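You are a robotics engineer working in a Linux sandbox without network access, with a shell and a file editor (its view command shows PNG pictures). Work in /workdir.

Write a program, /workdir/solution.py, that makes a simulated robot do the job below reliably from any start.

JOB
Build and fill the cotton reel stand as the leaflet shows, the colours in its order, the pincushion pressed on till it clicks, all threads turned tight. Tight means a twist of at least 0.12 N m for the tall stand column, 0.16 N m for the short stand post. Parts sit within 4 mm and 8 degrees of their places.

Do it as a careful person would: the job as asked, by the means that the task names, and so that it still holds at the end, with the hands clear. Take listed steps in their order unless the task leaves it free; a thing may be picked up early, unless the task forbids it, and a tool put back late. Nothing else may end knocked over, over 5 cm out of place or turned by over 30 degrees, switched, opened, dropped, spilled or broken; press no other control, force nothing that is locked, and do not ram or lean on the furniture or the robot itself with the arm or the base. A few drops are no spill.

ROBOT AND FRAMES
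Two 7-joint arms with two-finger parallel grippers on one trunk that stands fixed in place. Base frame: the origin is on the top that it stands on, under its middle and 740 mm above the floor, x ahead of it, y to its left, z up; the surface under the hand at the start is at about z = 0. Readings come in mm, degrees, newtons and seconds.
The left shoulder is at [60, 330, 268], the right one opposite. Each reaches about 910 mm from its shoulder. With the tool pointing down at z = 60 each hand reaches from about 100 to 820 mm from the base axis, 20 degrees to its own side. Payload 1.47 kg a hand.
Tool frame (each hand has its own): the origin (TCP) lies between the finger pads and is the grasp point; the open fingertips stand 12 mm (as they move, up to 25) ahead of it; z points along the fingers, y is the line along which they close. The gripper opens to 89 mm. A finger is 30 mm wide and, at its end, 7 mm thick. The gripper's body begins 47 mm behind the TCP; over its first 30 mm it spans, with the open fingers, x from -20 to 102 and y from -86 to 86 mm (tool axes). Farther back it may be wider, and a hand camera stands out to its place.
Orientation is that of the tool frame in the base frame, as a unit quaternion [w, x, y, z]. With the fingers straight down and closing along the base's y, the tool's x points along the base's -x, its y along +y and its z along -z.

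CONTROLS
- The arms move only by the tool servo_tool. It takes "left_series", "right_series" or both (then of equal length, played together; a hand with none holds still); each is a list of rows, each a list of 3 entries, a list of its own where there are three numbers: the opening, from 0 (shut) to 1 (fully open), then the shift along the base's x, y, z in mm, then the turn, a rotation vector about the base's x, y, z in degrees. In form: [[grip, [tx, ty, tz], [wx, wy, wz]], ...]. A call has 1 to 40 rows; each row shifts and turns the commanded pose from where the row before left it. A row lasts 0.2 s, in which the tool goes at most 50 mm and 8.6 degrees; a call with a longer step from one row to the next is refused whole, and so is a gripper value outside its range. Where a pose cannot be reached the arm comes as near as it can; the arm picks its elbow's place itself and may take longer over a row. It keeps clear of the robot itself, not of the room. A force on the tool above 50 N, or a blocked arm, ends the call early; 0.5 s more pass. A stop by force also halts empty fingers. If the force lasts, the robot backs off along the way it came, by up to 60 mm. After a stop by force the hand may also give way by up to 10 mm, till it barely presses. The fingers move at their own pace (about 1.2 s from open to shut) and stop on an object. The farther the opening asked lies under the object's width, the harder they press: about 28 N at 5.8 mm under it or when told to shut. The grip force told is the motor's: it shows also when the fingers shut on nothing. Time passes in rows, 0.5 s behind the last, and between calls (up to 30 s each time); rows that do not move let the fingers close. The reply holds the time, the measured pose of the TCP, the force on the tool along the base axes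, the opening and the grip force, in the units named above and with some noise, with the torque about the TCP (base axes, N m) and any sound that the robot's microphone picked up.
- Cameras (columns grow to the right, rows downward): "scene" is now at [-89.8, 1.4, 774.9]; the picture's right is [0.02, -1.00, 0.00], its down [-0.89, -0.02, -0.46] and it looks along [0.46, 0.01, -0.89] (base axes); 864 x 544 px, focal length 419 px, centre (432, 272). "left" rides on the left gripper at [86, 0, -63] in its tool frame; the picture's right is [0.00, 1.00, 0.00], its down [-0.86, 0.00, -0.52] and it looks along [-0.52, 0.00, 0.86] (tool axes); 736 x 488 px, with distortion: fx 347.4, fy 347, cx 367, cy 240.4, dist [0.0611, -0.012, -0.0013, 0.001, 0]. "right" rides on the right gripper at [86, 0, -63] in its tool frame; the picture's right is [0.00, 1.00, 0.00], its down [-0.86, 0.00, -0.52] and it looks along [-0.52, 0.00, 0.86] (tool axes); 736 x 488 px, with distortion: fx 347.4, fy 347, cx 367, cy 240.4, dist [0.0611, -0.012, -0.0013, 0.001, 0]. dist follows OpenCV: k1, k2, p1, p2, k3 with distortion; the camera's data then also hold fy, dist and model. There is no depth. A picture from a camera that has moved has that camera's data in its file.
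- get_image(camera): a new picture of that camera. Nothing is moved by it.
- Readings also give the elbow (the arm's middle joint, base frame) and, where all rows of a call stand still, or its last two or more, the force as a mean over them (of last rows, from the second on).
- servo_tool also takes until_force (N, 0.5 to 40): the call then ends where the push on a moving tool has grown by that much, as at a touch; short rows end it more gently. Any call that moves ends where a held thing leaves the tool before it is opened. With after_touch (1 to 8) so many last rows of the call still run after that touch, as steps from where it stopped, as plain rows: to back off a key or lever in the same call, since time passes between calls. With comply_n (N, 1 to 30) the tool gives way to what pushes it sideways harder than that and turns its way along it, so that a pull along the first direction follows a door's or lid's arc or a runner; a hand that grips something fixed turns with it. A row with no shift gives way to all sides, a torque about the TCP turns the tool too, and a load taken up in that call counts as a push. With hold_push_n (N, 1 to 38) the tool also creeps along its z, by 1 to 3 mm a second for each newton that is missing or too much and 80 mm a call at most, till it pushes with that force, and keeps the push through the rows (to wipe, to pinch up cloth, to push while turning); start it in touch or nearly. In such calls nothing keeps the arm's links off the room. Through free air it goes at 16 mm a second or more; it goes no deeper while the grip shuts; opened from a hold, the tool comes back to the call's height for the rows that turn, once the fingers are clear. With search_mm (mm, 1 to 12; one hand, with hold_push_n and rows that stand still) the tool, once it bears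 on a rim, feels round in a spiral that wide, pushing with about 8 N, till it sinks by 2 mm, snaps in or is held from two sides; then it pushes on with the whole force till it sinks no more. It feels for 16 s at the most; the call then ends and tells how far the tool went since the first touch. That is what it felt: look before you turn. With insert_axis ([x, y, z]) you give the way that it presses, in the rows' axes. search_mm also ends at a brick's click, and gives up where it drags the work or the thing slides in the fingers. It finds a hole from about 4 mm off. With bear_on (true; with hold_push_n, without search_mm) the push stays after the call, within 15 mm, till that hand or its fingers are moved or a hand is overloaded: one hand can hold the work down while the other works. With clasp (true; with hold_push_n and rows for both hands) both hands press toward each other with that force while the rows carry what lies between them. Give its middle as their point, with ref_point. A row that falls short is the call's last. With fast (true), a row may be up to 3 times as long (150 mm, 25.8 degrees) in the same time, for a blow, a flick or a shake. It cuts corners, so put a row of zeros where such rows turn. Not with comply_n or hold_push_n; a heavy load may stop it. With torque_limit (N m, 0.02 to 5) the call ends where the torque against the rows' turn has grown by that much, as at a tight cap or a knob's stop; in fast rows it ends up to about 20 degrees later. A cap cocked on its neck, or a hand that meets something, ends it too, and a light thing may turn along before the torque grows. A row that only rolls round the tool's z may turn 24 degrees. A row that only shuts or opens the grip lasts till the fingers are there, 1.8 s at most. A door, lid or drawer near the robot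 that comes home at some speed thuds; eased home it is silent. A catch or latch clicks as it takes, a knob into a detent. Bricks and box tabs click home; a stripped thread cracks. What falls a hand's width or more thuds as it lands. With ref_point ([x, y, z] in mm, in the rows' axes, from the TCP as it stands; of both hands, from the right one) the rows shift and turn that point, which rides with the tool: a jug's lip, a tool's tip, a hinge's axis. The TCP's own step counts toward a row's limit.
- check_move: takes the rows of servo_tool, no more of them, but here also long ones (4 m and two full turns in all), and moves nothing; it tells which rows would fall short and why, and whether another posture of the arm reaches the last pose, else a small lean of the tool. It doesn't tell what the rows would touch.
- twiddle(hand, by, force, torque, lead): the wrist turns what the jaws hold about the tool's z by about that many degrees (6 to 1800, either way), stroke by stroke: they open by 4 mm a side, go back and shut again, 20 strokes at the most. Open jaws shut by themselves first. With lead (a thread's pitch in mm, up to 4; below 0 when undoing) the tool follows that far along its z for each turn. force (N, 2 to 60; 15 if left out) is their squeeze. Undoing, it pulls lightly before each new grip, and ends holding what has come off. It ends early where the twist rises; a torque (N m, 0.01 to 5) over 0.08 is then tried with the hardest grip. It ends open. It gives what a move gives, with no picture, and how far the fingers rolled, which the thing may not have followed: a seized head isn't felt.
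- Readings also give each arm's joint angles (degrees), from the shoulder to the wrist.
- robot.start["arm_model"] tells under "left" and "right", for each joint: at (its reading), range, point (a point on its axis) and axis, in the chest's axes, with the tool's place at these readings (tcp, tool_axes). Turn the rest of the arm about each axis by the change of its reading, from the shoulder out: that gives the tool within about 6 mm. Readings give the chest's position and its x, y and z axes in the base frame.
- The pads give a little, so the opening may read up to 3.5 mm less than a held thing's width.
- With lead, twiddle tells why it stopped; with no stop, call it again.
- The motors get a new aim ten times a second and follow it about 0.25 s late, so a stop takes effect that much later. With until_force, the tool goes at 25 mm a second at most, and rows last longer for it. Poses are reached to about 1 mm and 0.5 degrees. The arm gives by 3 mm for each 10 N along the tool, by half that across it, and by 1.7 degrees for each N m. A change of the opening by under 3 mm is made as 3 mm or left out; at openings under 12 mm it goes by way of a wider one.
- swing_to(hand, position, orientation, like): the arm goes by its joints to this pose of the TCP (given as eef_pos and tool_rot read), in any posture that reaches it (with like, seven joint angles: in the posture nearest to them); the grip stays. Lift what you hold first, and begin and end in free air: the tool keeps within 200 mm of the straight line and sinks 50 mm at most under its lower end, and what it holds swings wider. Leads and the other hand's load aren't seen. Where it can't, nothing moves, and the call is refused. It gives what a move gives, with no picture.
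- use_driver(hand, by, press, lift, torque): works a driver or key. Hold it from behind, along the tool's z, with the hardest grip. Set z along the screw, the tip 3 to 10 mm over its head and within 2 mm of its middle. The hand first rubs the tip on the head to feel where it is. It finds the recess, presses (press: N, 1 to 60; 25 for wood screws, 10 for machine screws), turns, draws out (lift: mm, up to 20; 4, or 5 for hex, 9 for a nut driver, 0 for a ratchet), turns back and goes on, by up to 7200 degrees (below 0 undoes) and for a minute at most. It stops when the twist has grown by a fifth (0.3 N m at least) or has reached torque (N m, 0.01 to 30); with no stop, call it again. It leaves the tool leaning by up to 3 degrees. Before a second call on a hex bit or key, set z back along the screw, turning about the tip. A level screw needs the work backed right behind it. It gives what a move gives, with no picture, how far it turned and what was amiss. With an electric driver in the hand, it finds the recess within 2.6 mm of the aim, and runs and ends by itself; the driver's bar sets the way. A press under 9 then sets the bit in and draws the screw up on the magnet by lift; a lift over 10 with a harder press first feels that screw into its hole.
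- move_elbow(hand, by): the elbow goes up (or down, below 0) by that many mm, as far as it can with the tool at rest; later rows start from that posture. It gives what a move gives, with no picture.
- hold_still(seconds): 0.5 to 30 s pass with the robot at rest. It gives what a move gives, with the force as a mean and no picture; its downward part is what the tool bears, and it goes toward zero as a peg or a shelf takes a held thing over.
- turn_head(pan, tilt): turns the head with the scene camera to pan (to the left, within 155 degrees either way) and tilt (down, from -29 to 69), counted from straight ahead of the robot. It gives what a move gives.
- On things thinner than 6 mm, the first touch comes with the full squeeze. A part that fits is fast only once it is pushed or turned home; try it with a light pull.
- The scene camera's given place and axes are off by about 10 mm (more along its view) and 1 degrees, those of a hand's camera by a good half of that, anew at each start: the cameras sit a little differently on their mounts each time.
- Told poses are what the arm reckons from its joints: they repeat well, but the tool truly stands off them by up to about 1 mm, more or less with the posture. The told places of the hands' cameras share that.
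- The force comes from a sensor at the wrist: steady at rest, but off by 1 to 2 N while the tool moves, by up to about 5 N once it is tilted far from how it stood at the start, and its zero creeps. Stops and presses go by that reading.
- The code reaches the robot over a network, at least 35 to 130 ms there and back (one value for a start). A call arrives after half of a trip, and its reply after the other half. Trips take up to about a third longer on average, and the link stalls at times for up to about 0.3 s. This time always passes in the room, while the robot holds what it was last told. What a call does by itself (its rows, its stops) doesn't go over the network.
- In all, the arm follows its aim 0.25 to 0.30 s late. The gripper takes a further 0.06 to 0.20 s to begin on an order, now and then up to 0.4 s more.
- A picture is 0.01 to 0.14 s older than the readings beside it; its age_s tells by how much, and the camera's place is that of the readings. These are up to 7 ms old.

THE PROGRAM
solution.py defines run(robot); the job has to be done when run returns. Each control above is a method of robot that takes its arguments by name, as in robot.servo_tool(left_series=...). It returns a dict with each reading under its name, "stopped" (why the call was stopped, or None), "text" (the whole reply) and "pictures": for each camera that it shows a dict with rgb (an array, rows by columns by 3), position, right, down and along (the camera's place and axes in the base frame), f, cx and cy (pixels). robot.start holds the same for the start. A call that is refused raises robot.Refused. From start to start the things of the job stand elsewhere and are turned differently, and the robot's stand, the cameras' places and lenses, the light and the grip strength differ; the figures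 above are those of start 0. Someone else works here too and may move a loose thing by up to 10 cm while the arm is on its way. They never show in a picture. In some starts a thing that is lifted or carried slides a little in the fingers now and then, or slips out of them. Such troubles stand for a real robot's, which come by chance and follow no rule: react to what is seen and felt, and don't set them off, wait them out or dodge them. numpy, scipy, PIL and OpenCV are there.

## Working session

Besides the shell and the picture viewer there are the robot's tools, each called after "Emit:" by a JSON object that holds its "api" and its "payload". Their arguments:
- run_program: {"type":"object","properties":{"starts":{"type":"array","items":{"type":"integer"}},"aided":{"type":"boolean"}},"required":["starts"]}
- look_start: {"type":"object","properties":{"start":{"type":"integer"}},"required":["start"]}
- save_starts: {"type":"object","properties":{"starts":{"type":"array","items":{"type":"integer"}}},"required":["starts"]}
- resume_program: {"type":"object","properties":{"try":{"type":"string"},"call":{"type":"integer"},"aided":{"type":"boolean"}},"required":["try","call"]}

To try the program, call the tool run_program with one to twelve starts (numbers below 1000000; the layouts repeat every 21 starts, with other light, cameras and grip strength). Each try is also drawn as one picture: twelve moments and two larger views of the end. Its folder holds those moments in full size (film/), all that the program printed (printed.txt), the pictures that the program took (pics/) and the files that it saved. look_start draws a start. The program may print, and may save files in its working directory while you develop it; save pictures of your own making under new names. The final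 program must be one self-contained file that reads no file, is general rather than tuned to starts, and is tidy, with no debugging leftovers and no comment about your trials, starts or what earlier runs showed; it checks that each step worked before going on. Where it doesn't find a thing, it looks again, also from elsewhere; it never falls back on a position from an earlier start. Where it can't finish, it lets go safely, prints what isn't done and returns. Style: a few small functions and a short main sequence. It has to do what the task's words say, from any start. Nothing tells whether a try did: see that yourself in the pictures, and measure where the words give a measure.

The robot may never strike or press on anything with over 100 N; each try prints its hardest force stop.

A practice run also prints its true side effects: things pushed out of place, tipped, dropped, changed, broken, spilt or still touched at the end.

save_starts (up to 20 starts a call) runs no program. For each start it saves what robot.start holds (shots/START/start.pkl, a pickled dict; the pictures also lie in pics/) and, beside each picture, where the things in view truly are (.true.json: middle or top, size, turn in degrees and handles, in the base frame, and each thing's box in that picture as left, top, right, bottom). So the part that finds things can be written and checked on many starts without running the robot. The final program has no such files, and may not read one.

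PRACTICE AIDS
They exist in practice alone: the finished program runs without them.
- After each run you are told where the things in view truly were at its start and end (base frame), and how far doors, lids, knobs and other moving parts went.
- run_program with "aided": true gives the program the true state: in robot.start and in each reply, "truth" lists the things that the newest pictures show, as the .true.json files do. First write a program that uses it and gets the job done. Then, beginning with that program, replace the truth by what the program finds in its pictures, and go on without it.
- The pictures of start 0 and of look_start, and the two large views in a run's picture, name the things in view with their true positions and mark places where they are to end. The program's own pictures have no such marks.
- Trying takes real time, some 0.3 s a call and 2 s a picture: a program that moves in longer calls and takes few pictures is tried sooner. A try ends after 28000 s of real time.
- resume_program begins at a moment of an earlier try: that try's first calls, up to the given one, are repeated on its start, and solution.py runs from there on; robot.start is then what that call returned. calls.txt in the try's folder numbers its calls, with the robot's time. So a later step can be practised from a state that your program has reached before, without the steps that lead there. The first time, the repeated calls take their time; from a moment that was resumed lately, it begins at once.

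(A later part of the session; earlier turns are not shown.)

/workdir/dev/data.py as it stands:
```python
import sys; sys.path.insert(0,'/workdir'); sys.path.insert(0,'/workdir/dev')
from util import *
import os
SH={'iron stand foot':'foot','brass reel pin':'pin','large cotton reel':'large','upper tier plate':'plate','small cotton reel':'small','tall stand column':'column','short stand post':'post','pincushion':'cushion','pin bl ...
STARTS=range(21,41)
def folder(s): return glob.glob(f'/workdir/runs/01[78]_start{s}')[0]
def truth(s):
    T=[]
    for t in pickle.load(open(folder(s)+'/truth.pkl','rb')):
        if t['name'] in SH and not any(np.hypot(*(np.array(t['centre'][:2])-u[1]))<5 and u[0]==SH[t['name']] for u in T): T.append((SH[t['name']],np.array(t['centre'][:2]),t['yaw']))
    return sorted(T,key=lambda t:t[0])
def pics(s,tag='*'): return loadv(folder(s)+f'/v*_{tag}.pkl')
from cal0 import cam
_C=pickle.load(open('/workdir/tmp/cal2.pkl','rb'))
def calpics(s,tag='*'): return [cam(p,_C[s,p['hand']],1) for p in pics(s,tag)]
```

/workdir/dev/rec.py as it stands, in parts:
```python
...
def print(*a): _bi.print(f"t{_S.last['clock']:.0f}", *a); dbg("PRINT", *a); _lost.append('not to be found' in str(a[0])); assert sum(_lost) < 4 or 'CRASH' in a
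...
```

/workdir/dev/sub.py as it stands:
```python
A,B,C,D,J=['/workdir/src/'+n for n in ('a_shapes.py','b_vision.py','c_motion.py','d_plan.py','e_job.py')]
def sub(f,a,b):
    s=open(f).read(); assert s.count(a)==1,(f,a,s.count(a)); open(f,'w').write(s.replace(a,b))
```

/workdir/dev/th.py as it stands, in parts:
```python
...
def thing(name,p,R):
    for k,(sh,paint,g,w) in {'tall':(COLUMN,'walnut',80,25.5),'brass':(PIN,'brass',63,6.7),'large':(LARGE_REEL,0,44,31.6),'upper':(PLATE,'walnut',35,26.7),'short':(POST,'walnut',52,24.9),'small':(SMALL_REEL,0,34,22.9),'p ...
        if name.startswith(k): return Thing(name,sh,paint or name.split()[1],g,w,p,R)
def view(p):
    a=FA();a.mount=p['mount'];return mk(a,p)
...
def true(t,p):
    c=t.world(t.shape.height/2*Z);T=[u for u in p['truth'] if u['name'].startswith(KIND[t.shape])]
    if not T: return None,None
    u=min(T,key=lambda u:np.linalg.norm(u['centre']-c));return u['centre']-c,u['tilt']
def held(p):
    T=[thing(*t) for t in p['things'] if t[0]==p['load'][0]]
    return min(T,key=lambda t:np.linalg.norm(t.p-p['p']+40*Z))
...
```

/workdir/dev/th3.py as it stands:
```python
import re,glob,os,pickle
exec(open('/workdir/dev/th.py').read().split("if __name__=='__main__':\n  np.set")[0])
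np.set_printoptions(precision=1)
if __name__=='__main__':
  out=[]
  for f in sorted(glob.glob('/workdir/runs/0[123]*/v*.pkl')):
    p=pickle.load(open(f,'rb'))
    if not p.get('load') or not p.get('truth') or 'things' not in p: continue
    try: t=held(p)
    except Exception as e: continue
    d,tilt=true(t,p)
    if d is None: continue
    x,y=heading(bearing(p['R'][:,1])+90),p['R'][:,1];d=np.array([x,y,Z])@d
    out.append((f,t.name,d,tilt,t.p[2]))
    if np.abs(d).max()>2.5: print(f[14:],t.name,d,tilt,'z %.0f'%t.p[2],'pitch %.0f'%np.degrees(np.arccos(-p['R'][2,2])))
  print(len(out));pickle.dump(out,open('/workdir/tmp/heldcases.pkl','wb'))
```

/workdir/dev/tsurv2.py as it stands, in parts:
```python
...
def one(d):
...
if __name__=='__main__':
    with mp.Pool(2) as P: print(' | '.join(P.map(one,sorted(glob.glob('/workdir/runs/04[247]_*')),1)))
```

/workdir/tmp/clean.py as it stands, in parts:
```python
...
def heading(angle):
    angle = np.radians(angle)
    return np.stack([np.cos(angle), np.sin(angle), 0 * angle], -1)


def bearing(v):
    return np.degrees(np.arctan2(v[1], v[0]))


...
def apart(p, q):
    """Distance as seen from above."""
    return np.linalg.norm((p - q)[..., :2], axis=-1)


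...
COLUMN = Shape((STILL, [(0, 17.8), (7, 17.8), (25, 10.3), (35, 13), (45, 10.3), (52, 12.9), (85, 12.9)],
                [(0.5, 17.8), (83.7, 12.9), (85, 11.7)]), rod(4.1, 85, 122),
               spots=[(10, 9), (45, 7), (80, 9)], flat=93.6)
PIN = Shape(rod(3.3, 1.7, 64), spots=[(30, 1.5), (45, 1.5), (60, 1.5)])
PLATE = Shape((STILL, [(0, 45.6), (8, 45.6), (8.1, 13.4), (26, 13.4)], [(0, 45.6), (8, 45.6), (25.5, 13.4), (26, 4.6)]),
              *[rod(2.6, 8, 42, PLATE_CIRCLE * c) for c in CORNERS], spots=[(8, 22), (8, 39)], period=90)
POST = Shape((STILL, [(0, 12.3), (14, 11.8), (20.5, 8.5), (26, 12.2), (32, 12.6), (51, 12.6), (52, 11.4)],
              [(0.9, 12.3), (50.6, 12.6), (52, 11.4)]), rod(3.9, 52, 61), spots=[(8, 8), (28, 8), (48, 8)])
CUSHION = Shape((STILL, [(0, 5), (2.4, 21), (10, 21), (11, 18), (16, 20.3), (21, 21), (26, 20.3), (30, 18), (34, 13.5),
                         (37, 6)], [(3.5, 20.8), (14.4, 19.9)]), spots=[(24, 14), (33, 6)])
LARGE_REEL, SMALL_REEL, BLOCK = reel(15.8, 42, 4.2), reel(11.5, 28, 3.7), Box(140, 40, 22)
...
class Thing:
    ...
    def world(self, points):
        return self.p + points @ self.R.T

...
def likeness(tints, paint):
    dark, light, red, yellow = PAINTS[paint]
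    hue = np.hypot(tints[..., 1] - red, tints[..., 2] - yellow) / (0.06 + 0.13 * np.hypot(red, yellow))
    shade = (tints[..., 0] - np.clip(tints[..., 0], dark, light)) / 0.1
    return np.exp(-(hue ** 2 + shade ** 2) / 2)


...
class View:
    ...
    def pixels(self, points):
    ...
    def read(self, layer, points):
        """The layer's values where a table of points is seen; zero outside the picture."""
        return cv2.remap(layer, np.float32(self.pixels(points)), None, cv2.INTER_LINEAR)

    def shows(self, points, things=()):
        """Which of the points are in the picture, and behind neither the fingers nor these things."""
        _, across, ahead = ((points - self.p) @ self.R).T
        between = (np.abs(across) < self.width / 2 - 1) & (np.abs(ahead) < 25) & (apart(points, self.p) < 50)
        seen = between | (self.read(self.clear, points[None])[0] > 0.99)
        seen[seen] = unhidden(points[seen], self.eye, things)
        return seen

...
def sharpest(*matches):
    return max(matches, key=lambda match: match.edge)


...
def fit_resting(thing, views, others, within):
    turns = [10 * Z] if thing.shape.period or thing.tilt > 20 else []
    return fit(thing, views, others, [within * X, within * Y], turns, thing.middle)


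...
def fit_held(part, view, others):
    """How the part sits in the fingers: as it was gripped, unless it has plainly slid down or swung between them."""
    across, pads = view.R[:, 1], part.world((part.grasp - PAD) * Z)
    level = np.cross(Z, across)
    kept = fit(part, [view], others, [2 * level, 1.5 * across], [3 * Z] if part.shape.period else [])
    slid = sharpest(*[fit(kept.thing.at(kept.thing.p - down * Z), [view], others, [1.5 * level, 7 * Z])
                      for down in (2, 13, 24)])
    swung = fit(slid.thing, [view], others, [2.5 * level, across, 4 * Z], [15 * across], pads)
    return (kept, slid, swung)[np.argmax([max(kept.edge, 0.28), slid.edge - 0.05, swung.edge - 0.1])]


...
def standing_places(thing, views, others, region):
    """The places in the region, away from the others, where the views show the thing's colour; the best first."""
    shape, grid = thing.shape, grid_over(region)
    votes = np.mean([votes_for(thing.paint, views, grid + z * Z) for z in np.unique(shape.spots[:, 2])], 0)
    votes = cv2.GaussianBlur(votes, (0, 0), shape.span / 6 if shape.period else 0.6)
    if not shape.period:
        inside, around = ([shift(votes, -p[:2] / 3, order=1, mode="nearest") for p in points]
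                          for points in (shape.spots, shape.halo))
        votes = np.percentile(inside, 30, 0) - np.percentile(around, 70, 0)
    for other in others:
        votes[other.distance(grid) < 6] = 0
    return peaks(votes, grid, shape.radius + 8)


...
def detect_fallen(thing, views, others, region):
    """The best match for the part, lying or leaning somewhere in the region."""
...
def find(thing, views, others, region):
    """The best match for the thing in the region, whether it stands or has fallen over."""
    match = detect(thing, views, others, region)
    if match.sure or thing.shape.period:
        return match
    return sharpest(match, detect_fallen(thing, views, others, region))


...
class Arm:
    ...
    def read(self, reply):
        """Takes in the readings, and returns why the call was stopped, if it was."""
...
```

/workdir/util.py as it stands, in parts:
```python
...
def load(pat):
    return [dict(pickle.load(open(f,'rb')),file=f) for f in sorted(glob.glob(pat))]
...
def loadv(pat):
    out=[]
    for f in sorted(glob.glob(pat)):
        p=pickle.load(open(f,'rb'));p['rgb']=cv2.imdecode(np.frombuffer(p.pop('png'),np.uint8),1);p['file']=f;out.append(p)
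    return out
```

View /workdir/tmp/m.png

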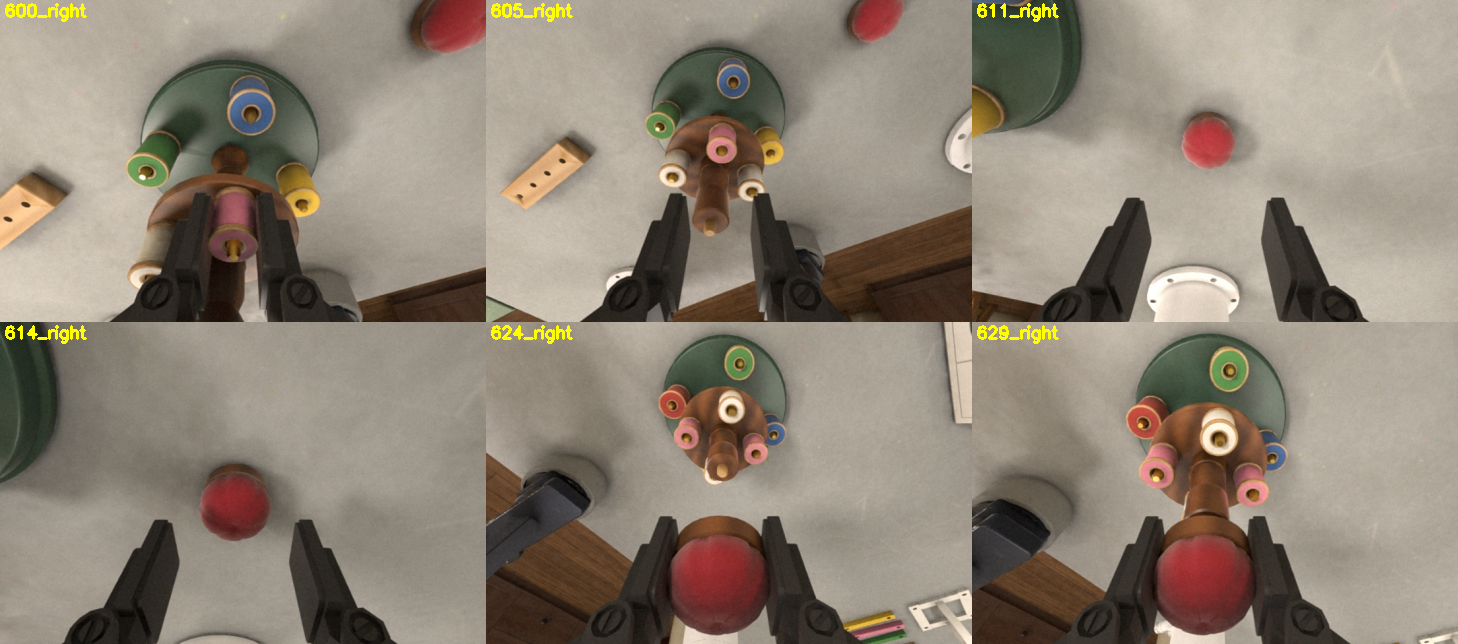

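```bash
cd /workdir && ls runs/056_start104/pics | grep png | sed -n 23,30p | tr '\n' ' '; python3 -c "
import cv2,numpy as np,pickle,json
p=pickle.load(open('runs/056_start104/v0094_r.pkl','rb'));g=cv2.imdecode(np.frombuffer(p['png'],np.uint8),1)[...,::-1]
print(p['position'],p['along'],p['mount'])
a=cv2.imread('runs/055_start104/pics/114_right.png');b=cv2.imread('runs/055_start104/pics/126_right.png');c=cv2.imread('runs/055_start104/pics/211_right.png')
cv2.imwrite('tmp/m.png',np.hstack([cv2.resize(x[130:488,270:470],None,fx=2,fy=2,interpolation=cv2.INTER_CUBIC) for x in (g,a,b,c)]))"; sed -n 80,104p runs/055_start104/calls.txt | tr '\n' ';'; cat dev/th.py
```

```text
087_left.png 098_right.png 101_right.png 113_right.png 118_right.png 135_right.png 142_right.png 145_right.png [322.2  54.3 224. ] [-0.2578 -0.445  -0.8576] [ 3.92671296 -1.52276009  1.82576213  0.04313041  0.2310202  -0.0401476 ]
80 149.9 s servo_tool;81 151.0 s hold_still;82 151.1 s get_image;83 152.1 s servo_tool;84 153.2 s hold_still;85 153.3 s get_image;86 156.9 s servo_tool;87 158.2 s servo_tool;88 159.7 s servo_tool;89 161.1 s servo_tool;90 162.9 s servo_tool;91 164.6 s swing_to;92 164.7 s check_move;93 166.2 s servo_tool;94 167.3 s hold_still;95 167.4 s get_image;96 168.7 s servo_tool;97 170.0 s servo_tool;98 171.7 s servo_tool;99 188.9 s servo_tool;100 190.7 s servo_tool;101 191.8 s swing_to;102 191.9 s check_move;103 193.3 s servo_tool;104 194.5 s hold_still;import sys; sys.path.insert(0,'/workdir'); sys.path.insert(0,'/workdir/dev')
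from util import loadv,grid
exec(open('/workdir/dev/tv.py').read().split("if __name__")[0])
def thing(name,p,R):
    for k,(sh,paint,g,w) in {'tall':(COLUMN,'walnut',80,25.5),'brass':(PIN,'brass',63,6.7),'large':(LARGE_REEL,0,44,31.6),'upper':(PLATE,'walnut',35,26.7),'short':(POST,'walnut',52,24.9),'small':(SMALL_REEL,0,34,22.9),'pincush':(CUSHION,'crimson',28,42),'foot':(FOOT,'iron',0,0),'pin block':(BLOCK,'beech',0,0),'arm':(ARM_BASE,'white',0,0),'head':(HEAD_POLE,'iron',0,0)}.items():
        if name.startswith(k): return Thing(name,sh,paint or name.split()[1],g,w,p,R)
def view(p):
    a=FA();a.mount=p['mount'];return mk(a,p)
KIND = {FOOT: 'iron stand', COLUMN: 'tall', PIN: 'brass', PLATE: 'upper', POST: 'short', CUSHION: 'pincush', LARGE_REEL: 'large', SMALL_REEL: 'small', BLOCK: 'pin block'}
def true(t,p):
    c=t.world(t.shape.height/2*Z);T=[u for u in p['truth'] if u['name'].startswith(KIND[t.shape])]
    if not T: return None,None
    u=min(T,key=lambda u:np.linalg.norm(u['centre']-c));return u['centre']-c,u['tilt']
def held(p):
    T=[thing(*t) for t in p['things'] if t[0]==p['load'][0]]
    return min(T,key=lambda t:np.linalg.norm(t.p-p['p']+40*Z))
if __name__=='__main__':
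  np.set_printoptions(precision=1)
  for pat in sys.argv[1:]:
    for p in loadv(f'/workdir/runs/{pat}*/v*.pkl'):
        if not p.get('load'): continue
        v=view(p);t=held(p);x,y=heading(bearing(v.R[:,1])+90),v.R[:,1];B=np.array([x,y,Z]);piv=v.p+12*v.R[:,2]
        d,tilt=true(t,p);line=f"{p['file'][-19:-4]} {t.name[:9]:9} true {None if d is None else B@d} {tilt}"
        for sh,tu in (([2*x,2*y],[]),([3*x,1.5*y,10*Z],[10*y])):
            m=fit(t,[v],[],sh,tu,pivot=piv);line+=f" | {B@(m.thing.p-t.p)} {turn_between(t.R,m.thing.R)@y:.1f} e{m.edge:.2f}"
        print(line)
```

View /workdir/tmp/m.png

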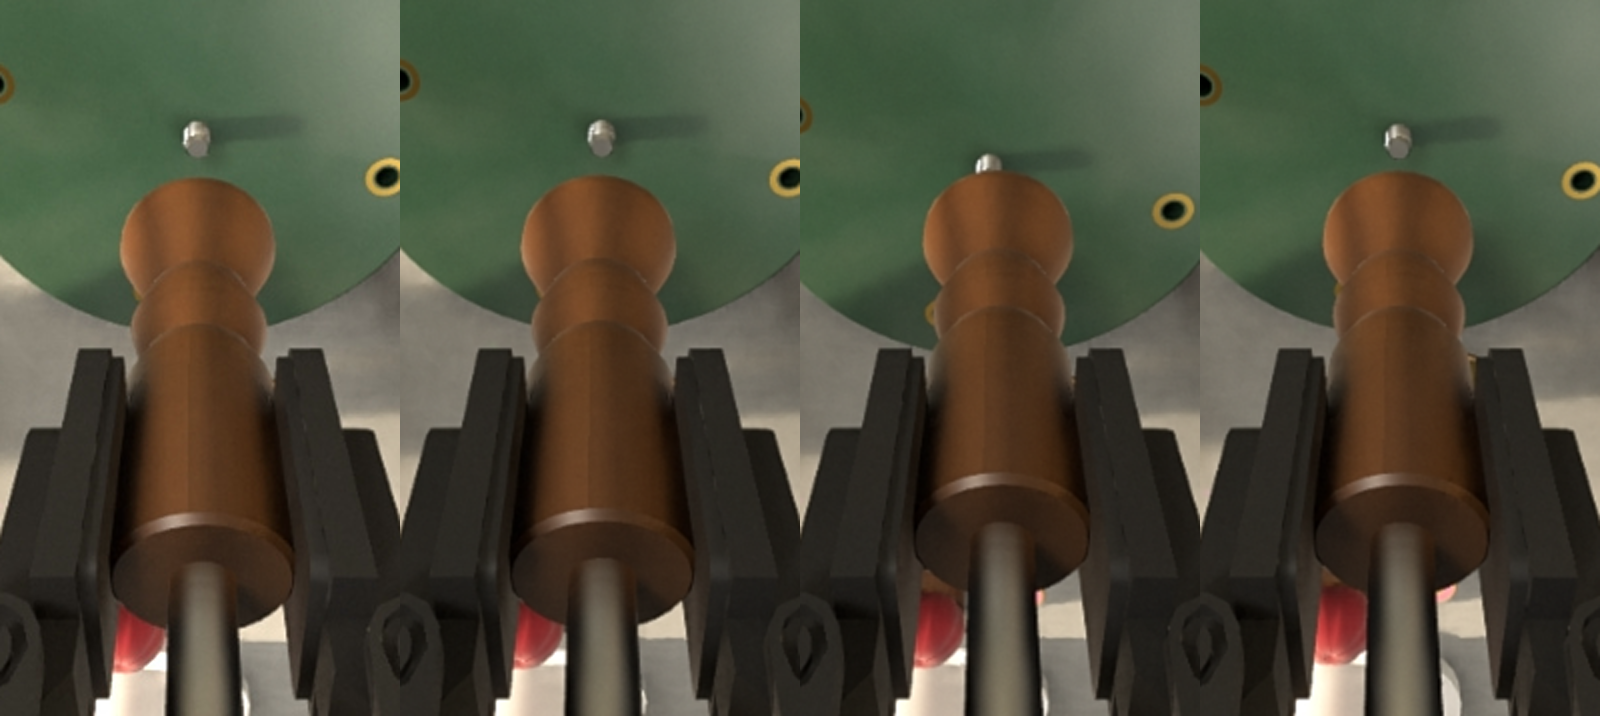

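```bash
cd /workdir && cat dev/tv.py | head -30; cat util.py | head -30; cat > dev/tw.py <<'E'
exec(open('/workdir/dev/tg.py').read().split("if __name__=='__main__':\n    d,n,name")[0])
fs=sorted(glob.glob('/workdir/runs/056_start104/v*.pkl'))
ref={h:next(pickle.load(open(f,'rb'))['mount'] for f in fs[22:] if f[-5]==h[0]) for h in ('left','right')}
t=thing('small white reel',np.array([99.,-98,0]),np.eye(3));tiles=[]
for f in fs[:20]:
    p=loadv(f)[0];p['mount']=ref[p['hand']];v=view(p)
    sp,ha=t.world(t.shape.spots),t.world(t.shape.halo)
    if v.shows(sp).mean()<.9: continue
    a,b=v.read(v.tints,sp[None])[0],v.read(v.tints,ha[None])[0]
    c=v.read(v.tints,t.world(28*Z)[None,None])[0,0]
    m=fit_resting(t,[v],[],3)
    print(f[-12:],'d%.0f'%np.linalg.norm(v.eye-t.p),'spots',np.median(a,0).round(2).tolist(),'halo',np.percentile(b[:,0],[10,30,50,70,90]).round(2).tolist(),'bore %.2f'%c[0],'e%.2f c%.2f'%(m.edge,m.colour))
    x,y=v.pixels(t.middle).astype(int);im=cv2.copyMakeBorder(np.ascontiguousarray(p['rgb'][...,::-1]),80,80,80,80,0)
    tiles.append(cv2.resize(im[y:y+160,x:x+160],None,fx=1.5,fy=1.5))
while len(tiles)%6: tiles.append(tiles[0]*0)
cv2.imwrite('tmp/m.png',np.vstack([np.hstack(tiles[i:i+6]) for i in range(0,len(tiles),6)]))
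E
python3 dev/tw.py
```

```text
import sys,time; sys.path.insert(0,'/workdir/dev')
import data
from util import grid
exec(open('/workdir/src/a_shapes.py').read()+open('/workdir/src/b_vision.py').read())
np.set_printoptions(suppress=True,linewidth=220,precision=2)
class FA:
    def __init__(s): s.mount=np.zeros(6);s.eye=np.array([86,0,-63.]);s.axes=np.array([[0,1,0],[-.8557,0,-.5174],[-.5174,0,.8557]]).T
def mk(arm,p):
    arm.p,arm.R,arm.width=p['p'],p['R'],p['w'];v=View(arm,p);v.rgb=p['rgb'];v.file=p['file'];return v
def kit():
    T=[Thing('block',BLOCK,'beech',riders=[Thing('pin',PIN,'brass',63,6.7,p=p) for p in SLOTS]),Thing('plate',PLATE,'walnut',35,26.7),Thing('column',COLUMN,'walnut',80,25.5),Thing('cushion',CUSHION,'crimson',28,42)]
    T+=[Thing(c,LARGE_REEL,c,44,31.6) for c in ('green','blue','yellow','red')]+[Thing('post',POST,'walnut',52,24.9)]
    return T+[Thing(c,SMALL_REEL,c,34,22.9) for c in ('pink','pink','white','white')]
def show(view,things,others=(),scale=2):
    im=cv2.resize(view.rgb,None,fx=scale,fy=scale,interpolation=cv2.INTER_CUBIC)
    for t in things:
        pts,_=view.outline([t,*t.riders],[o for o in [*things,*others] if o is not t])
        for u in view.pixels(pts): cv2.circle(im,tuple(np.int32(((u+.5)*scale-.5)*16)),12,(0,255,255),-1,cv2.LINE_AA,4)
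    return im
def scene(s,verbose=True):
    t0=time.time();A={'left':FA(),'right':FA()};P=data.pics(s);V=[mk(A[p['hand']],p) for p in P];T=data.truth(s);t1=time.time()
    foot,e,c=detect(Thing('foot',FOOT,'iron'),V[:6],[],((60,-450),(480,450)))
    F=[t for t in T if t[0]=='foot'][0]
    err=lambda f:np.r_[f.p[:2]-F[1],wrap(bearing(f.R[:,0])-F[2],90)].round(1)
    line=f'{s} foot {err(foot)} {e:.2f} {c:.2f}'
    for h in ('right','left'):
        f2=calibrate(A[h],[v for v in V if v.arm is A[h]],foot)
        if f2 is None: print(line,'CAL FAIL');return
        foot=f2;line+=f' {err(foot)}'
    for v in V: v.mount(v.arm.mount);v.mask_fingers()
import numpy as np, cv2, pickle, json
def proj(p,X):
    X=np.asarray(X,float); R=np.array([p['right'],p['down'],p['along']])
    c=(X-p['position'])@R.T; x=c[...,0]/c[...,2]; y=c[...,1]/c[...,2]
    k1,k2,p1,p2,k3=p.get('dist',np.zeros(5)); r2=x*x+y*y; k=1+k1*r2+k2*r2*r2
    xd=x*k+2*p1*x*y+p2*(r2+2*x*x); yd=y*k+p1*(r2+2*y*y)+2*p2*x*y
    return np.stack([p['f']*xd+p['cx'],p.get('fy',p['f'])*yd+p['cy']],-1)
import glob
def load(pat):
    return [dict(pickle.load(open(f,'rb')),file=f) for f in sorted(glob.glob(pat))]
def grid(ims,n,name,scale=1):
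    h=max(i.shape[0] for i in ims);w=max(i.shape[1] for i in ims)
    ims=[np.pad(i,((0,h-i.shape[0]),(0,w-i.shape[1]),(0,0))) for i in ims]
    while len(ims)%n: ims.append(np.zeros_like(ims[0]))
    im=np.vstack([np.hstack(ims[k:k+n]) for k in range(0,len(ims),n)])
    if scale!=1: im=cv2.resize(im,None,fx=scale,fy=scale,interpolation=cv2.INTER_AREA if scale<1 else cv2.INTER_CUBIC)
    cv2.imwrite(name,im[...,::-1])
def plane(p,o,u,v,ur,vr,res):
    U,V=np.meshgrid(np.arange(*ur,res),np.arange(vr[1],vr[0],-res))
    X=np.array(o)+U[...,None]*np.array(u)+V[...,None]*np.array(v)
    m=proj(p,X).astype(np.float32)
    return cv2.remap(p['rgb'],m[...,0],m[...,1],cv2.INTER_CUBIC)
def rulers(im,ur,vr,res,step=10):
    im=im.copy();o=im.copy()
    for u in range(int(np.ceil(ur[0]/step))*step,int(ur[1]),step):
        x=int(round((u-ur[0])/res));cv2.line(o,(x,0),(x,im.shape[0]),(0,255,255),1)
    for v in range(int(np.ceil(vr[0]/step))*step,int(vr[1]),step):
        y=int(round((vr[1]-v)/res));cv2.line(o,(0,y),(im.shape[1],y),(0,255,255),1)
    im=cv2.addWeighted(im,.7,o,.3,0)
    for u in range(int(np.ceil(ur[0]/step))*step,int(ur[1]),step):
/v0006_l.pkl d468 spots [0.1599999964237213, 0.029999999329447746, 0.03999999910593033] halo [-0.46, -0.38, -0.2, 0.05, 0.06] bore -1.64 e0.51 c0.65
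/v0009_l.pkl d684 spots [0.05000000074505806, 0.03999999910593033, 0.05999999865889549] halo [-0.09, 0.06, 0.08, 0.09, 0.09] bore -1.26 e0.42 c0.23
/v0023_r.pkl d495 spots [0.10000000149011612, 0.019999999552965164, 0.029999999329447746] halo [-0.3, -0.16, 0.03, 0.05, 0.06] bore -1.29 e0.42 c0.36
/v0027_r.pkl d412 spots [0.1899999976158142, 0.009999999776482582, 0.009999999776482582] halo [-0.33, -0.16, -0.0, 0.05, 0.07] bore -1.25 e0.54 c0.54
/v0030_r.pkl d368 spots [0.10999999940395355, 0.009999999776482582, 0.0] halo [-0.12, 0.0, 0.05, 0.06, 0.07] bore -1.23 e0.46 c0.19
/v0033_r.pkl d427 spots [0.14000000059604645, 0.009999999776482582, 0.0] halo [-0.17, -0.11, 0.02, 0.04, 0.07] bore -1.33 e0.49 c0.35
/v0036_r.pkl d364 spots [0.11999999731779099, 0.009999999776482582, 0.009999999776482582] halo [-0.04, 0.06, 0.07, 0.09, 0.13] bore -1.32 e0.47 c0.16
/v0039_r.pkl d323 spots [0.07000000029802322, -0.009999999776482582, -0.009999999776482582] halo [-0.07, -0.01, 0.01, 0.03, 0.04] bore -1.39 e0.54 c0.08
/v0060_l.pkl d417 spots [0.18000000715255737, 0.019999999552965164, 0.019999999552965164] halo [-0.41, -0.26, -0.12, 0.05, 0.07] bore -1.56 e0.54 c0.56
/v0063_l.pkl d339 spots [0.18000000715255737, 0.009999999776482582, 0.019999999552965164] halo [-0.16, -0.03, 0.02, 0.06, 0.1] bore -1.20 e0.54 c0.45
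/v0066_l.pkl d375 spots [0.23000000417232513, 0.019999999552965164, 0.029999999329447746] halo [-0.01, 0.06, 0.14, 0.15, 0.17] bore -1.38 e0.47 c0.53
/v0069_l.pkl d374 spots [0.10999999940395355, 0.019999999552965164, 0.029999999329447746] halo [-0.09, 0.04, 0.06, 0.07, 0.09] bore -1.53 e0.45 c0.35
/v0072_l.pkl d448 spots [0.09000000357627869, 0.029999999329447746, 0.03999999910593033] halo [-0.28, -0.09, 0.05, 0.06, 0.09] bore -1.53 e0.46 c0.32
```

View /workdir/tmp/m.png

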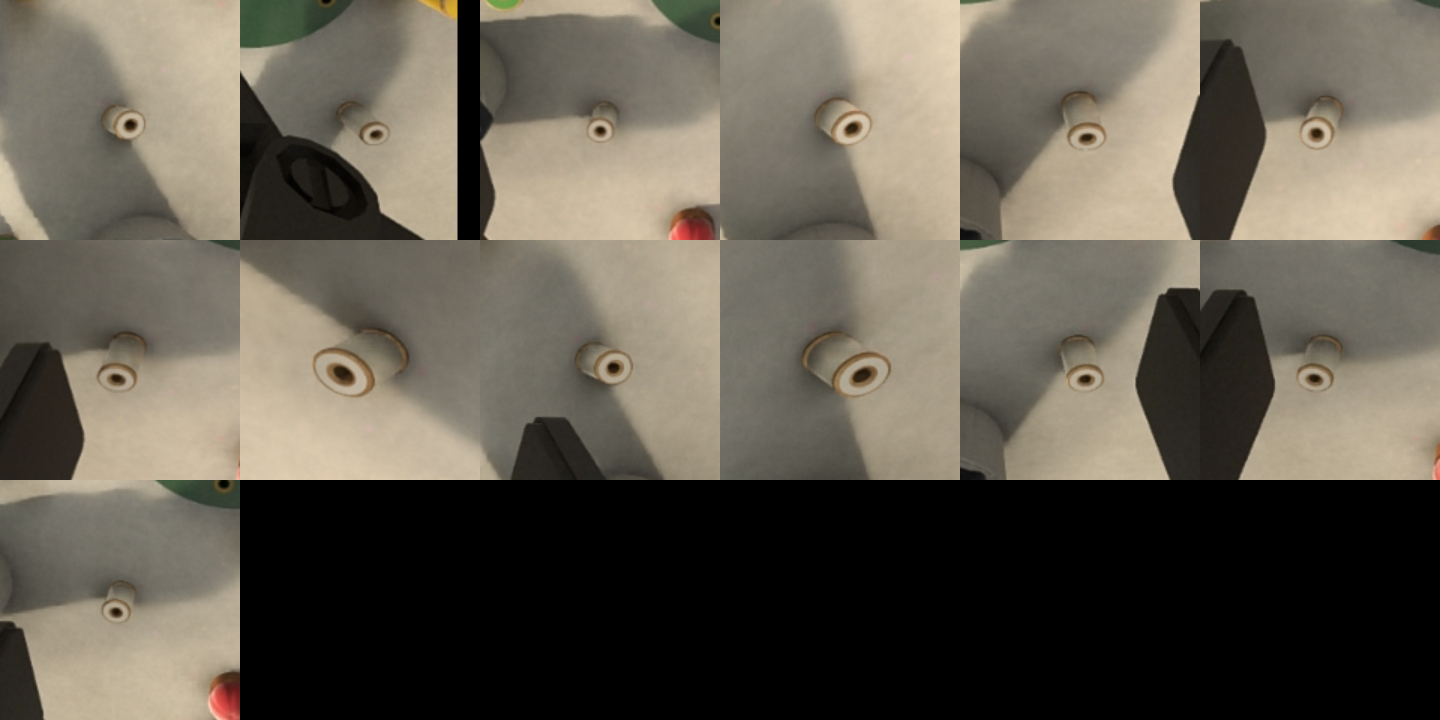

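```bash
cd /workdir && cat > dev/th5.py <<'E'
"""true motion of the held part relative to the hand, from the truths of each call"""
import re,glob,pickle,numpy as np
np.set_printoptions(precision=0,suppress=True)
exec(open('/workdir/dev/th3.py').read().split("if __name__=='__main__':\n  out")[0])
n=0;big=[]
for d in sorted(glob.glob('/workdir/runs/0[2-5]*')):
    for f in sorted(glob.glob(d+'/v*.pkl')):
        p=pickle.load(open(f,'rb'))
        if not p.get('load') or not p.get('truth') or 'things' not in p: continue
        try: t=held(p)
        except Exception: continue
        e,tilt=true(t,p)
        if e is None: continue
        n+=1;x,y=heading(bearing(p['R'][:,1])+90),p['R'][:,1];e=np.array([x,y,Z])@e
        if 2.5<np.abs(e).max()<40: big.append(f"{f[14:17]}_{f.split('start')[1].split('/')[0]}#{f[-10:-6]} {t.name[:9]} {e.round().astype(int).tolist()} t{tilt} z{t.p[2]:.0f}")
print(n,len(big));print(' | '.join(big))
E
python3 dev/th5.py; cat dev/th4.py; cat dev/mkresume.py
```

```text
1786 70
020_56#0089 tall stan [0, 0, -20] t1 z82 | 021_56#0588 small pin [8, 0, 7] t5 z141 | 021_56#0591 small pin [9, 1, 6] t8 z140 | 021_56#0594 small pin [8, 0, 7] t18 z139 | 021_56#0597 small pin [10, 0, 7] t20 z135 | 021_56#0603 small pin [6, 1, 11] t3 z189 | 021_56#0609 small pin [2, 0, 5] t4 z142 | 030_27#0314 brass pin [11, 2, 12] t164 z7 | 030_27#0442 brass pin [5, 0, 0] t171 z63 | 030_27#0448 brass pin [7, 0, -4] t170 z39 | 033_23#0092 tall stan [1, -1, -3] t0 z82 | 033_23#0181 brass pin [4, 0, -1] t0 z63 | 033_23#0205 brass pin [3, 0, 2] t3 z34 | 033_23#0247 brass pin [3, 0, 2] t3 z33 | 033_44#0257 brass pin [3, 0, 0] t1 z62 | 033_51#0393 upper tie [0, 0, -6] t1 z269 | 033_51#0467 small whi [1, 0, 3] t1 z189 | 033_51#0473 small whi [3, -1, 3] t1 z160 | 033_51#0479 small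 whi [3, -1, 2] t1 z161 | 033_51#0485 small whi [3, -1, 2] t1 z160 | 033_51#0497 small whi [3, 0, 2] t1 z161 | 033_51#0503 small whi [3, -1, 2] t1 z161 | 033_51#0509 small whi [4, -1, 2] t0 z111 | 033_56#0452 small whi [2, 0, 3] t0 z188 | 033_56#0458 small whi [3, -1, 1] t0 z161 | 040_23#0097 tall stan [-4, 0, 0] t0 z25 | 040_23#0136 brass pin [-3, -1, 0] t2 z6 | 040_23#0227 brass pin [-3, 1, 0] t1 z6 | 040_23#0477 small pin [-2, -3, 0] t0 z113 | 040_23#0567 pincushio [-3, 3, 0] t0 z184 | 040_39#0095 tall stan [-3, 2, 0] t0 z25 | 040_39#0134 brass pin [-3, 0, 0] t1 z6 | 040_39#0164 brass pin [-1, -3, 0] t0 z6 | 040_39#0194 brass pin [3, 1, 0] t0 z6 | 040_39#0264 large gre [3, 2, 0] t10 z115 | 040_39#0406 upper tie [-3, 2, 0] t0 z105 | 040_39#0441 short sta [-2, 3, 0] t0 z136 | 040_39#0484 small whi [4, -3, 0] t0 z113 | 040_51#0173 tall stan [1, -3, 0] t0 z25 | 040_51#0216 brass pin [-1, 3, 0] t0 z6 | 040_51#0246 brass pin [3, 1, 0] t1 z6 | 040_51#0281 brass pin [-1, 3, 0] t3 z6 | 040_51#0315 brass pin [-3, 2, -2] t1 z8 | 040_51#0475 large red [0, 3, 0] t0 z20 | 040_51#0586 short sta [3, -2, 1] t0 z136 | 040_51#0691 small whi [3, 1, 0] t0 z113 | 040_58#0167 brass pin [3, 0, 0] t0 z6 | 040_58#0197 brass pin [1, -3, 0] t1 z6 | 040_58#0262 large gre [4, -1, 0] t1 z114 | 040_58#0267 large gre [1, -3, 0] t1 z20 | 040_58#0300 large blu [-2, 3, 0] t0 z20 | 040_58#0350 large yel [3, 0, 0] t1 z114 | 040_58#0361 large yel [6, 1, 1] t1 z113 | 040_58#0399 large red [-3, 3, 0] t2 z20 | 040_58#0429 upper tie [3, -1, 0] t1 z105 | 040_58#0537 small pin [-2, -3, 0] t0 z113 | 040_58#0572 small whi [1, 4, 0] t0 z113 | 042_59#0094 tall stan [-1, 0, -24] t1 z82 | 042_64#0488 small whi [3, -1, 0] t0 z113 | 042_67#0456 large red [1, 0, -10] t0 z115 | 044_72#0485 small whi [0, 0, 4] t0 z188 | 045_70#0094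 large red [-3, 0, 0] t0 z114 | 046_70#0064 large red [3, 1, 0] t1 z114 | 050_58#0486 brass pin [-6, 0, 1] t19 z63 | 050_58#0496 brass pin [-8, 0, 1] t23 z61 | 050_58#0506 brass pin [-10, 1, 2] t31 z63 | 050_58#0516 brass pin [-13, 1, 2] t34 z62 | 050_58#0522 brass pin [-16, 0, 3] t42 z10 | 050_58#0754 brass pin [5, 0, 5] t0 z61 | 050_58#0760 brass pin [3, 0, 2] t3 z4
exec(open('/workdir/dev/th3.py').read().split("if __name__=='__main__':\n  out")[0])
def v1(part, view, others, lv=2.5, pen=0.05):
    across, pads = view.R[:, 1], part.world((part.grasp - PAD) * Z)
    level = np.cross(Z, across)
    kept = fit(part, [view], others, [2 * level, 1.5 * across], [3 * Z] if part.shape.period else [])
    slid = max((fit(kept.thing.at(kept.thing.p - down * Z), [view], others, [1.5 * level, 7 * Z]) for down in (2, 13, 24)), key=lambda m: m.edge)
    swung = fit(slid.thing, [view], others, [lv * level, across, 4 * Z], [15 * across], pads)
    return max((kept, 0), (slid, pen), (swung, 2 * pen), key=lambda m: m[0].edge - m[1] - (m[1] > 0 and m[0].edge < 0.33))[0], (kept.edge, slid.edge, swung.edge)
C=pickle.load(open('/workdir/tmp/heldcases.pkl','rb'))
rng=np.random.default_rng(0)
for f,name,d,tilt,z in C:
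    odd=np.abs(d).max()>2.5 or '030_' in f or '028_' in f
    if not odd and (z<45 or rng.random()>(.6 if 'brass' in name else .25)): continue
    p=loadv(f)[0];v=view(p);t=held(p);B=np.array([heading(bearing(v.R[:,1])+90),v.R[:,1],Z])
    O=[thing(*u) for u in p['things']];O=[o for o in O if o is not None and np.linalg.norm(o.p-t.p)>1e-6]
    a=fit_held(t,v,O);b,es=v1(t,v,O)
    ea,eb=B@true(a.thing,p)[0],B@true(b.thing,p)[0]
    if odd or max(np.abs(ea).max(),np.abs(eb).max())>1.7 or es[1]>es[0]+.04 or es[2]>es[0]+.07:
        print(f[14:],name[:9],d,tilt,'| old',ea,'%.0f'%a.thing.tilt,'| new',eb,'%.0f'%b.thing.tilt,np.round(np.array(es)*100).astype(int),flush=True)
"""mkresume.py RUNDIR CALL NSTEPS_DONE -> tmp/res.py : go on from that moment with the state the program had"""
import sys,glob,pickle,numpy as np
d,n,done=sys.argv[1],int(sys.argv[2]),int(sys.argv[3])
fs=[f for f in sorted(glob.glob(f'/workdir/runs/{d}/v*.pkl')) if int(f[-10:-6])<=n]
p=pickle.load(open(fs[-1],'rb'))
mounts={h:pickle.load(open([f for f in fs if f[-5]==h[0]][-1],'rb'))['mount'].tolist() for h in('left','right')}
things={name:(P.tolist(),R.tolist()) for name,P,R in p['things']}
open('/workdir/tmp/res.py','w').write(f'''
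def experiment(robot):
    job = Job(robot); _S.job = job
    things, mounts, load = {things!r}, {mounts!r}, {p['load']!r}
    for arm in job.arms: arm.mount = np.array(mounts[arm.hand]); arm.opening = arm.width
    job.arm = job.arms[{int(p['hand']=='right')}]
    for k, t in enumerate([job.foot, job.block] + [s.part for s in job.steps]):
        if t.name not in things: job.forget(t); continue
        t.p, t.R = map(np.array, things[t.name])
        if 2 <= k < 2 + {done}: job.forget(t); job.foot.riders.append(t)
        elif t.name in load: job.forget(t); job.arm.load = t; job.arm.opening = 0
        elif t in job.block.riders and t.tilt < 5 and job.block.distance(t.p) < 0: pass
        else: job.forget(t); job.found.append(t)
    job.far = 530
    left = job.steps[{done}:]
    while left and persist(robot, job.do, left[0]): left.pop(0)
    persist(robot, job.leave)
    print("not done: " + ", ".join(step.part.name for step in left) if left else "the stand is built")
''')
```

```bash
cd /workdir && rm -rf tmp/src_055 && cp -r src tmp/src_055 && cat > tmp/ed.py <<'E'
exec(open('/workdir/dev/sub.py').read())
sub(B,'''    return np.exp(-(hue ** 2 + shade ** 2) / 2)
''','''    shadowed = 0.3 * (paint == "white") * (tints[..., 0] > -0.4)    # in a shadow, white is as grey as the table
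    return np.exp(-hue ** 2 / 2) * np.maximum(np.exp(-shade ** 2 / 2), shadowed)
''')
sub(B,'''    """The places in the region, away from the others, where the views show the thing's colour; the best first."""''',
'''    """The places, away from the others, where the views show a disc or ring of the thing's colour; the best first."""''')
sub(B,"votes = np.percentile(inside, 30, 0) - np.percentile(around, 70, 0)","votes = np.percentile(inside, 30, 0) - np.minimum(np.percentile(around, 70, 0), votes)")
sub(B,"for down in (2, 13, 24)])","for down in (-9, 2, 13, 24)])")
sub(B,"unless it has plainly slid down or swung between them","unless it has plainly slid or swung between them")
sub(B,'''    if match.sure or thing.shape.period:
        return match
    return sharpest(match, detect_fallen(thing, views, others, region))
''','''    return match if thing.shape.period else sharpest(match, detect_fallen(thing, views, others, region))
''')
E
python3 tmp/ed.py; sed -i "s#04\[247\]_\*#0[45][23467]_*#" dev/tsurv2.py; cat > dev/tsurv3.py <<'E'
s=open('/workdir/dev/tsurv2.py').read().split("if __name__=='__main__':\n    with")[0]
exec(s)
def safe(d):
    try: return one(d)
    except Exception as e: return None
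if __name__=='__main__':
    with mp.Pool(2) as P: print(' | '.join(r for r in P.map(safe,sorted(glob.glob('/workdir/runs/04[247]_*')+glob.glob('/workdir/runs/05[36]_*')),1) if r))
E
time python3 dev/tsurv3.py
```

```text
042_start59 worst 0.24  | 042_start60 worst 0.32  | 042_start61 worst 0.36  | 042_start63 worst 0.29  | 042_start64 worst 0.39  | 042_start65 worst 0.32  | 042_start66 worst 0.40  | 042_start67 worst 0.36  | 044_start68 worst 0.39  | 044_start69 worst 0.32  | 044_start70 worst 0.37  | 044_start71 worst 0.33  | 044_start72 worst 0.34  | 044_start73 worst 0.37  | 044_start74 worst 0.38  | 044_start75 worst 0.36  | 047_start76 worst 0.34  | 047_start77 worst 0.30  | 047_start78 worst 0.39  | 047_start79 worst 0.30  | 047_start80 worst 0.40  | 047_start81 worst 0.27  | 047_start82 worst 0.36  | 047_start84 worst 0.41  | 053_start100 worst 0.29  | 053_start85 worst 0.36  | 053_start86 worst 0.29  | 053_start87 worst 0.34  | 053_start88 worst 0.40  | 053_start89 worst 0.40  | 053_start90 worst 0.31  | 053_start91 worst 0.35  | 056_start104 worst 0.17 ['small white reel 2 err 461 e0.46 c0.14'] | 056_start97 worst 0.34 
real	9m10.389s
user	17m30.458s
sys	0m23.823s
```

```bash
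cd /workdir && cat > dev/th6.py <<'E'
"""fit_held on all recorded pictures with a load; reports where it leaves the pose as gripped"""
import multiprocessing as mp
exec(open('/workdir/dev/tg.py').read().split("if __name__=='__main__':\n    d,n,name")[0])
def one(f):
    p=pickle.load(open(f,'rb'))
    if not p.get('load') or 'things' not in p: return None
    p=loadv(f)[0];v=view(p);t=held(p);B=np.array([heading(bearing(v.R[:,1])+90),v.R[:,1],Z])
    O=[thing(*u) for u in p['things']];O=[o for o in O if o is not None and np.linalg.norm(o.p-t.p)>1e-6]
    foot=[o for o in O if o.name=='foot']
    if not foot or apart(foot[0].p,t.p)>80: return None
    seat={COLUMN:20,PIN:6,LARGE_REEL:20,PLATE:105,POST:131.5,SMALL_REEL:113,CUSHION:183.5}[t.shape]
    m=fit_held(t,v,O);d,tilt=true(t,p)
    return f[14:],t.name,t.p[2]-seat,B@(m.thing.p-t.p),m.thing.tilt,m.edge,None if d is None else B@d,tilt
if __name__=='__main__':
    fs=[f for pat in sys.argv[1:] for f in sorted(glob.glob(f'/workdir/runs/{pat}*/v*.pkl'))]
    with mp.Pool(2) as P: out=[r for r in P.map(one,fs,8) if r]
    pickle.dump(out,open('/workdir/tmp/th6.pkl','wb'))
    print(len(out),'low',sum(r[2]<15 for r in out))
    for f,name,z,d,tl,e,T,tilt in out:
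        if abs(d[2])>.01 or (T is not None and abs(T[2])>2.5): print(f[:-6],name[:9],'z%.0f'%z,d.round(1),'t%.0f e%.2f'%(tl,e),'true',T if T is None else T.round(0),tilt)
    for k in 'tall','brass','large','upper','short','small','pinc':
        for low in 0,1: print(k,low,np.percentile([r[5] for r in out if r[1].startswith(k) and (r[2]<15)==low],[0,5,50]).round(2).tolist(),end='; ')
E
time python3 dev/th6.py 053 056 042
```

```text
568 low 284
053_start100/v0196 brass pin z-0 [-3.3  0.4  1. ] t6 e0.65 true [-1. -0.  0.] 5
053_start85/v0143 brass pin z-0 [-13.3   0.3  -1.8] t10 e0.67 true [-1. -0.  0.] 4
053_start85/v0206 brass pin z-0 [ 2.5 -0.1 13.5] t8 e0.71 true [1. 1. 0.] 0
053_start86/v0091 tall stan z62 [ 0.5  0.4 -2. ] t0 e0.53 true [ 0.  0. -2.] 0
053_start86/v0188 brass pin z57 [0.5 0.6 0.2] t0 e0.65 true [ 1. -0.  0.] 0
053_start86/v0306 large gre z95 [ 1.3  0.3 -0.7] t0 e0.58 true [ 0.  0. -2.] 0
053_start88/v0142 brass pin z-0 [-1.1  0.1 -0.5] t0 e0.58 true [ 0. -1.  0.] 0
053_start89/v0195 brass pin z-1 [ 2.9 -0.2 -0.7] t6 e0.55 true [1. 1. 1.] 4
053_start89/v0224 brass pin z-0 [-4.8 -0.3  0.2] t5 e0.74 true [ 0. -0.  0.] 1
053_start90/v0242 brass pin z0 [-0.  -0.1 -0.1] t0 e0.78 true [-1. -1. -0.] 0
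053_start91/v0168 brass pin z-0 [-6.1 -0.1  0.2] t6 e0.79 true [-1. -1.  0.] 3
056_start104/v0170 brass pin z1 [-7.3  0.1  6.4] t12 e0.71 true [-0. -1. -1.] 0
056_start97/v0580 pincushio z68 [-0.8  0.3  8.1] t3 e0.65 true None None
056_start97/v0585 pincushio z0 [-2.3  0.9  8.1] t1 e0.63 true None None
042_start59/v0094 tall stan z62 [ -0.5   0.  -25.6] t0 e0.48 true [ -1.  -0. -24.] 1
042_start59/v0165 brass pin z56 [ 0.8  0.5 -1. ] t0 e0.73 true [ 0. -0. -2.] 0
042_start59/v0631 pincushio z68 [-0.9  0.  -0.5] t0 e0.50 true None None
042_start60/v0133 brass pin z-0 [-0.7 -0.  -0.5] t1 e0.55 true [ 0. -1.  0.] 2
042_start60/v0163 brass pin z-0 [-6.1  0.   1.2] t6 e0.81 true [-1. -0.  0.] 2
042_start60/v0193 brass pin z-1 [-0.8 -0.2  0.4] t2 e0.70 true [-1. -0.  1.] 2
042_start63/v0599 pincushio z68 [-0.7 -0.2 -1.2] t0 e0.69 true None None
042_start64/v0094 tall stan z62 [-0.2  0.5 -1.1] t0 e0.47 true [ 1. -1. -1.] 0
042_start64/v0419 upper tie z-2 [-1.3 -0.2  2.2] t1 e0.45 true [ 0. -1.  2.] 1
042_start64/v0483 small whi z76 [-1.2  0.2  1.4] t0 e0.42 true [ 2. -1.  2.] 1
042_start65/v0547 pincushio z68 [-1.7  0.3  2.3] t1 e0.68 true None None
042_start66/v0226 brass pin z0 [0.6 0.  0.6] t0 e0.57 true [-0. -1. -0.] 0
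042_start67/v0204 brass pin z-0 [-1.1  0.2 -0. ] t3 e0.68 true [ 0. -0.  0.] 4
042_start67/v0456 large red z95 [ 0.5  0.1 -9.9] t0 e0.64 true [  1.   0. -10.] 0
tall 0 [0.44, 0.45, 0.49]; tall 1 [0.42, 0.44, 0.49]; brass 0 [0.44, 0.53, 0.68]; brass 1 [0.47, 0.49, 0.66]; large 0 [0.43, 0.49, 0.59]; large 1 [0.44, 0.49, 0.58]; upper 0 [0.46, 0.48, 0.5]; upper 1 [0.44, 0.44, 0.49]; short 0 [0.45, 0.45, 0.49]; short 1 [0.41, 0.42, 0.48]; small 0 [0.38, 0.42, 0.49]; small 1 [0.3, 0.35, 0.47]; pinc 0 [0.5, 0.58, 0.65]; pinc 1 [0.47, 0.48, 0.55]; 
real	1m26.149s
user	2m41.952s
sys	0m6.033s
```

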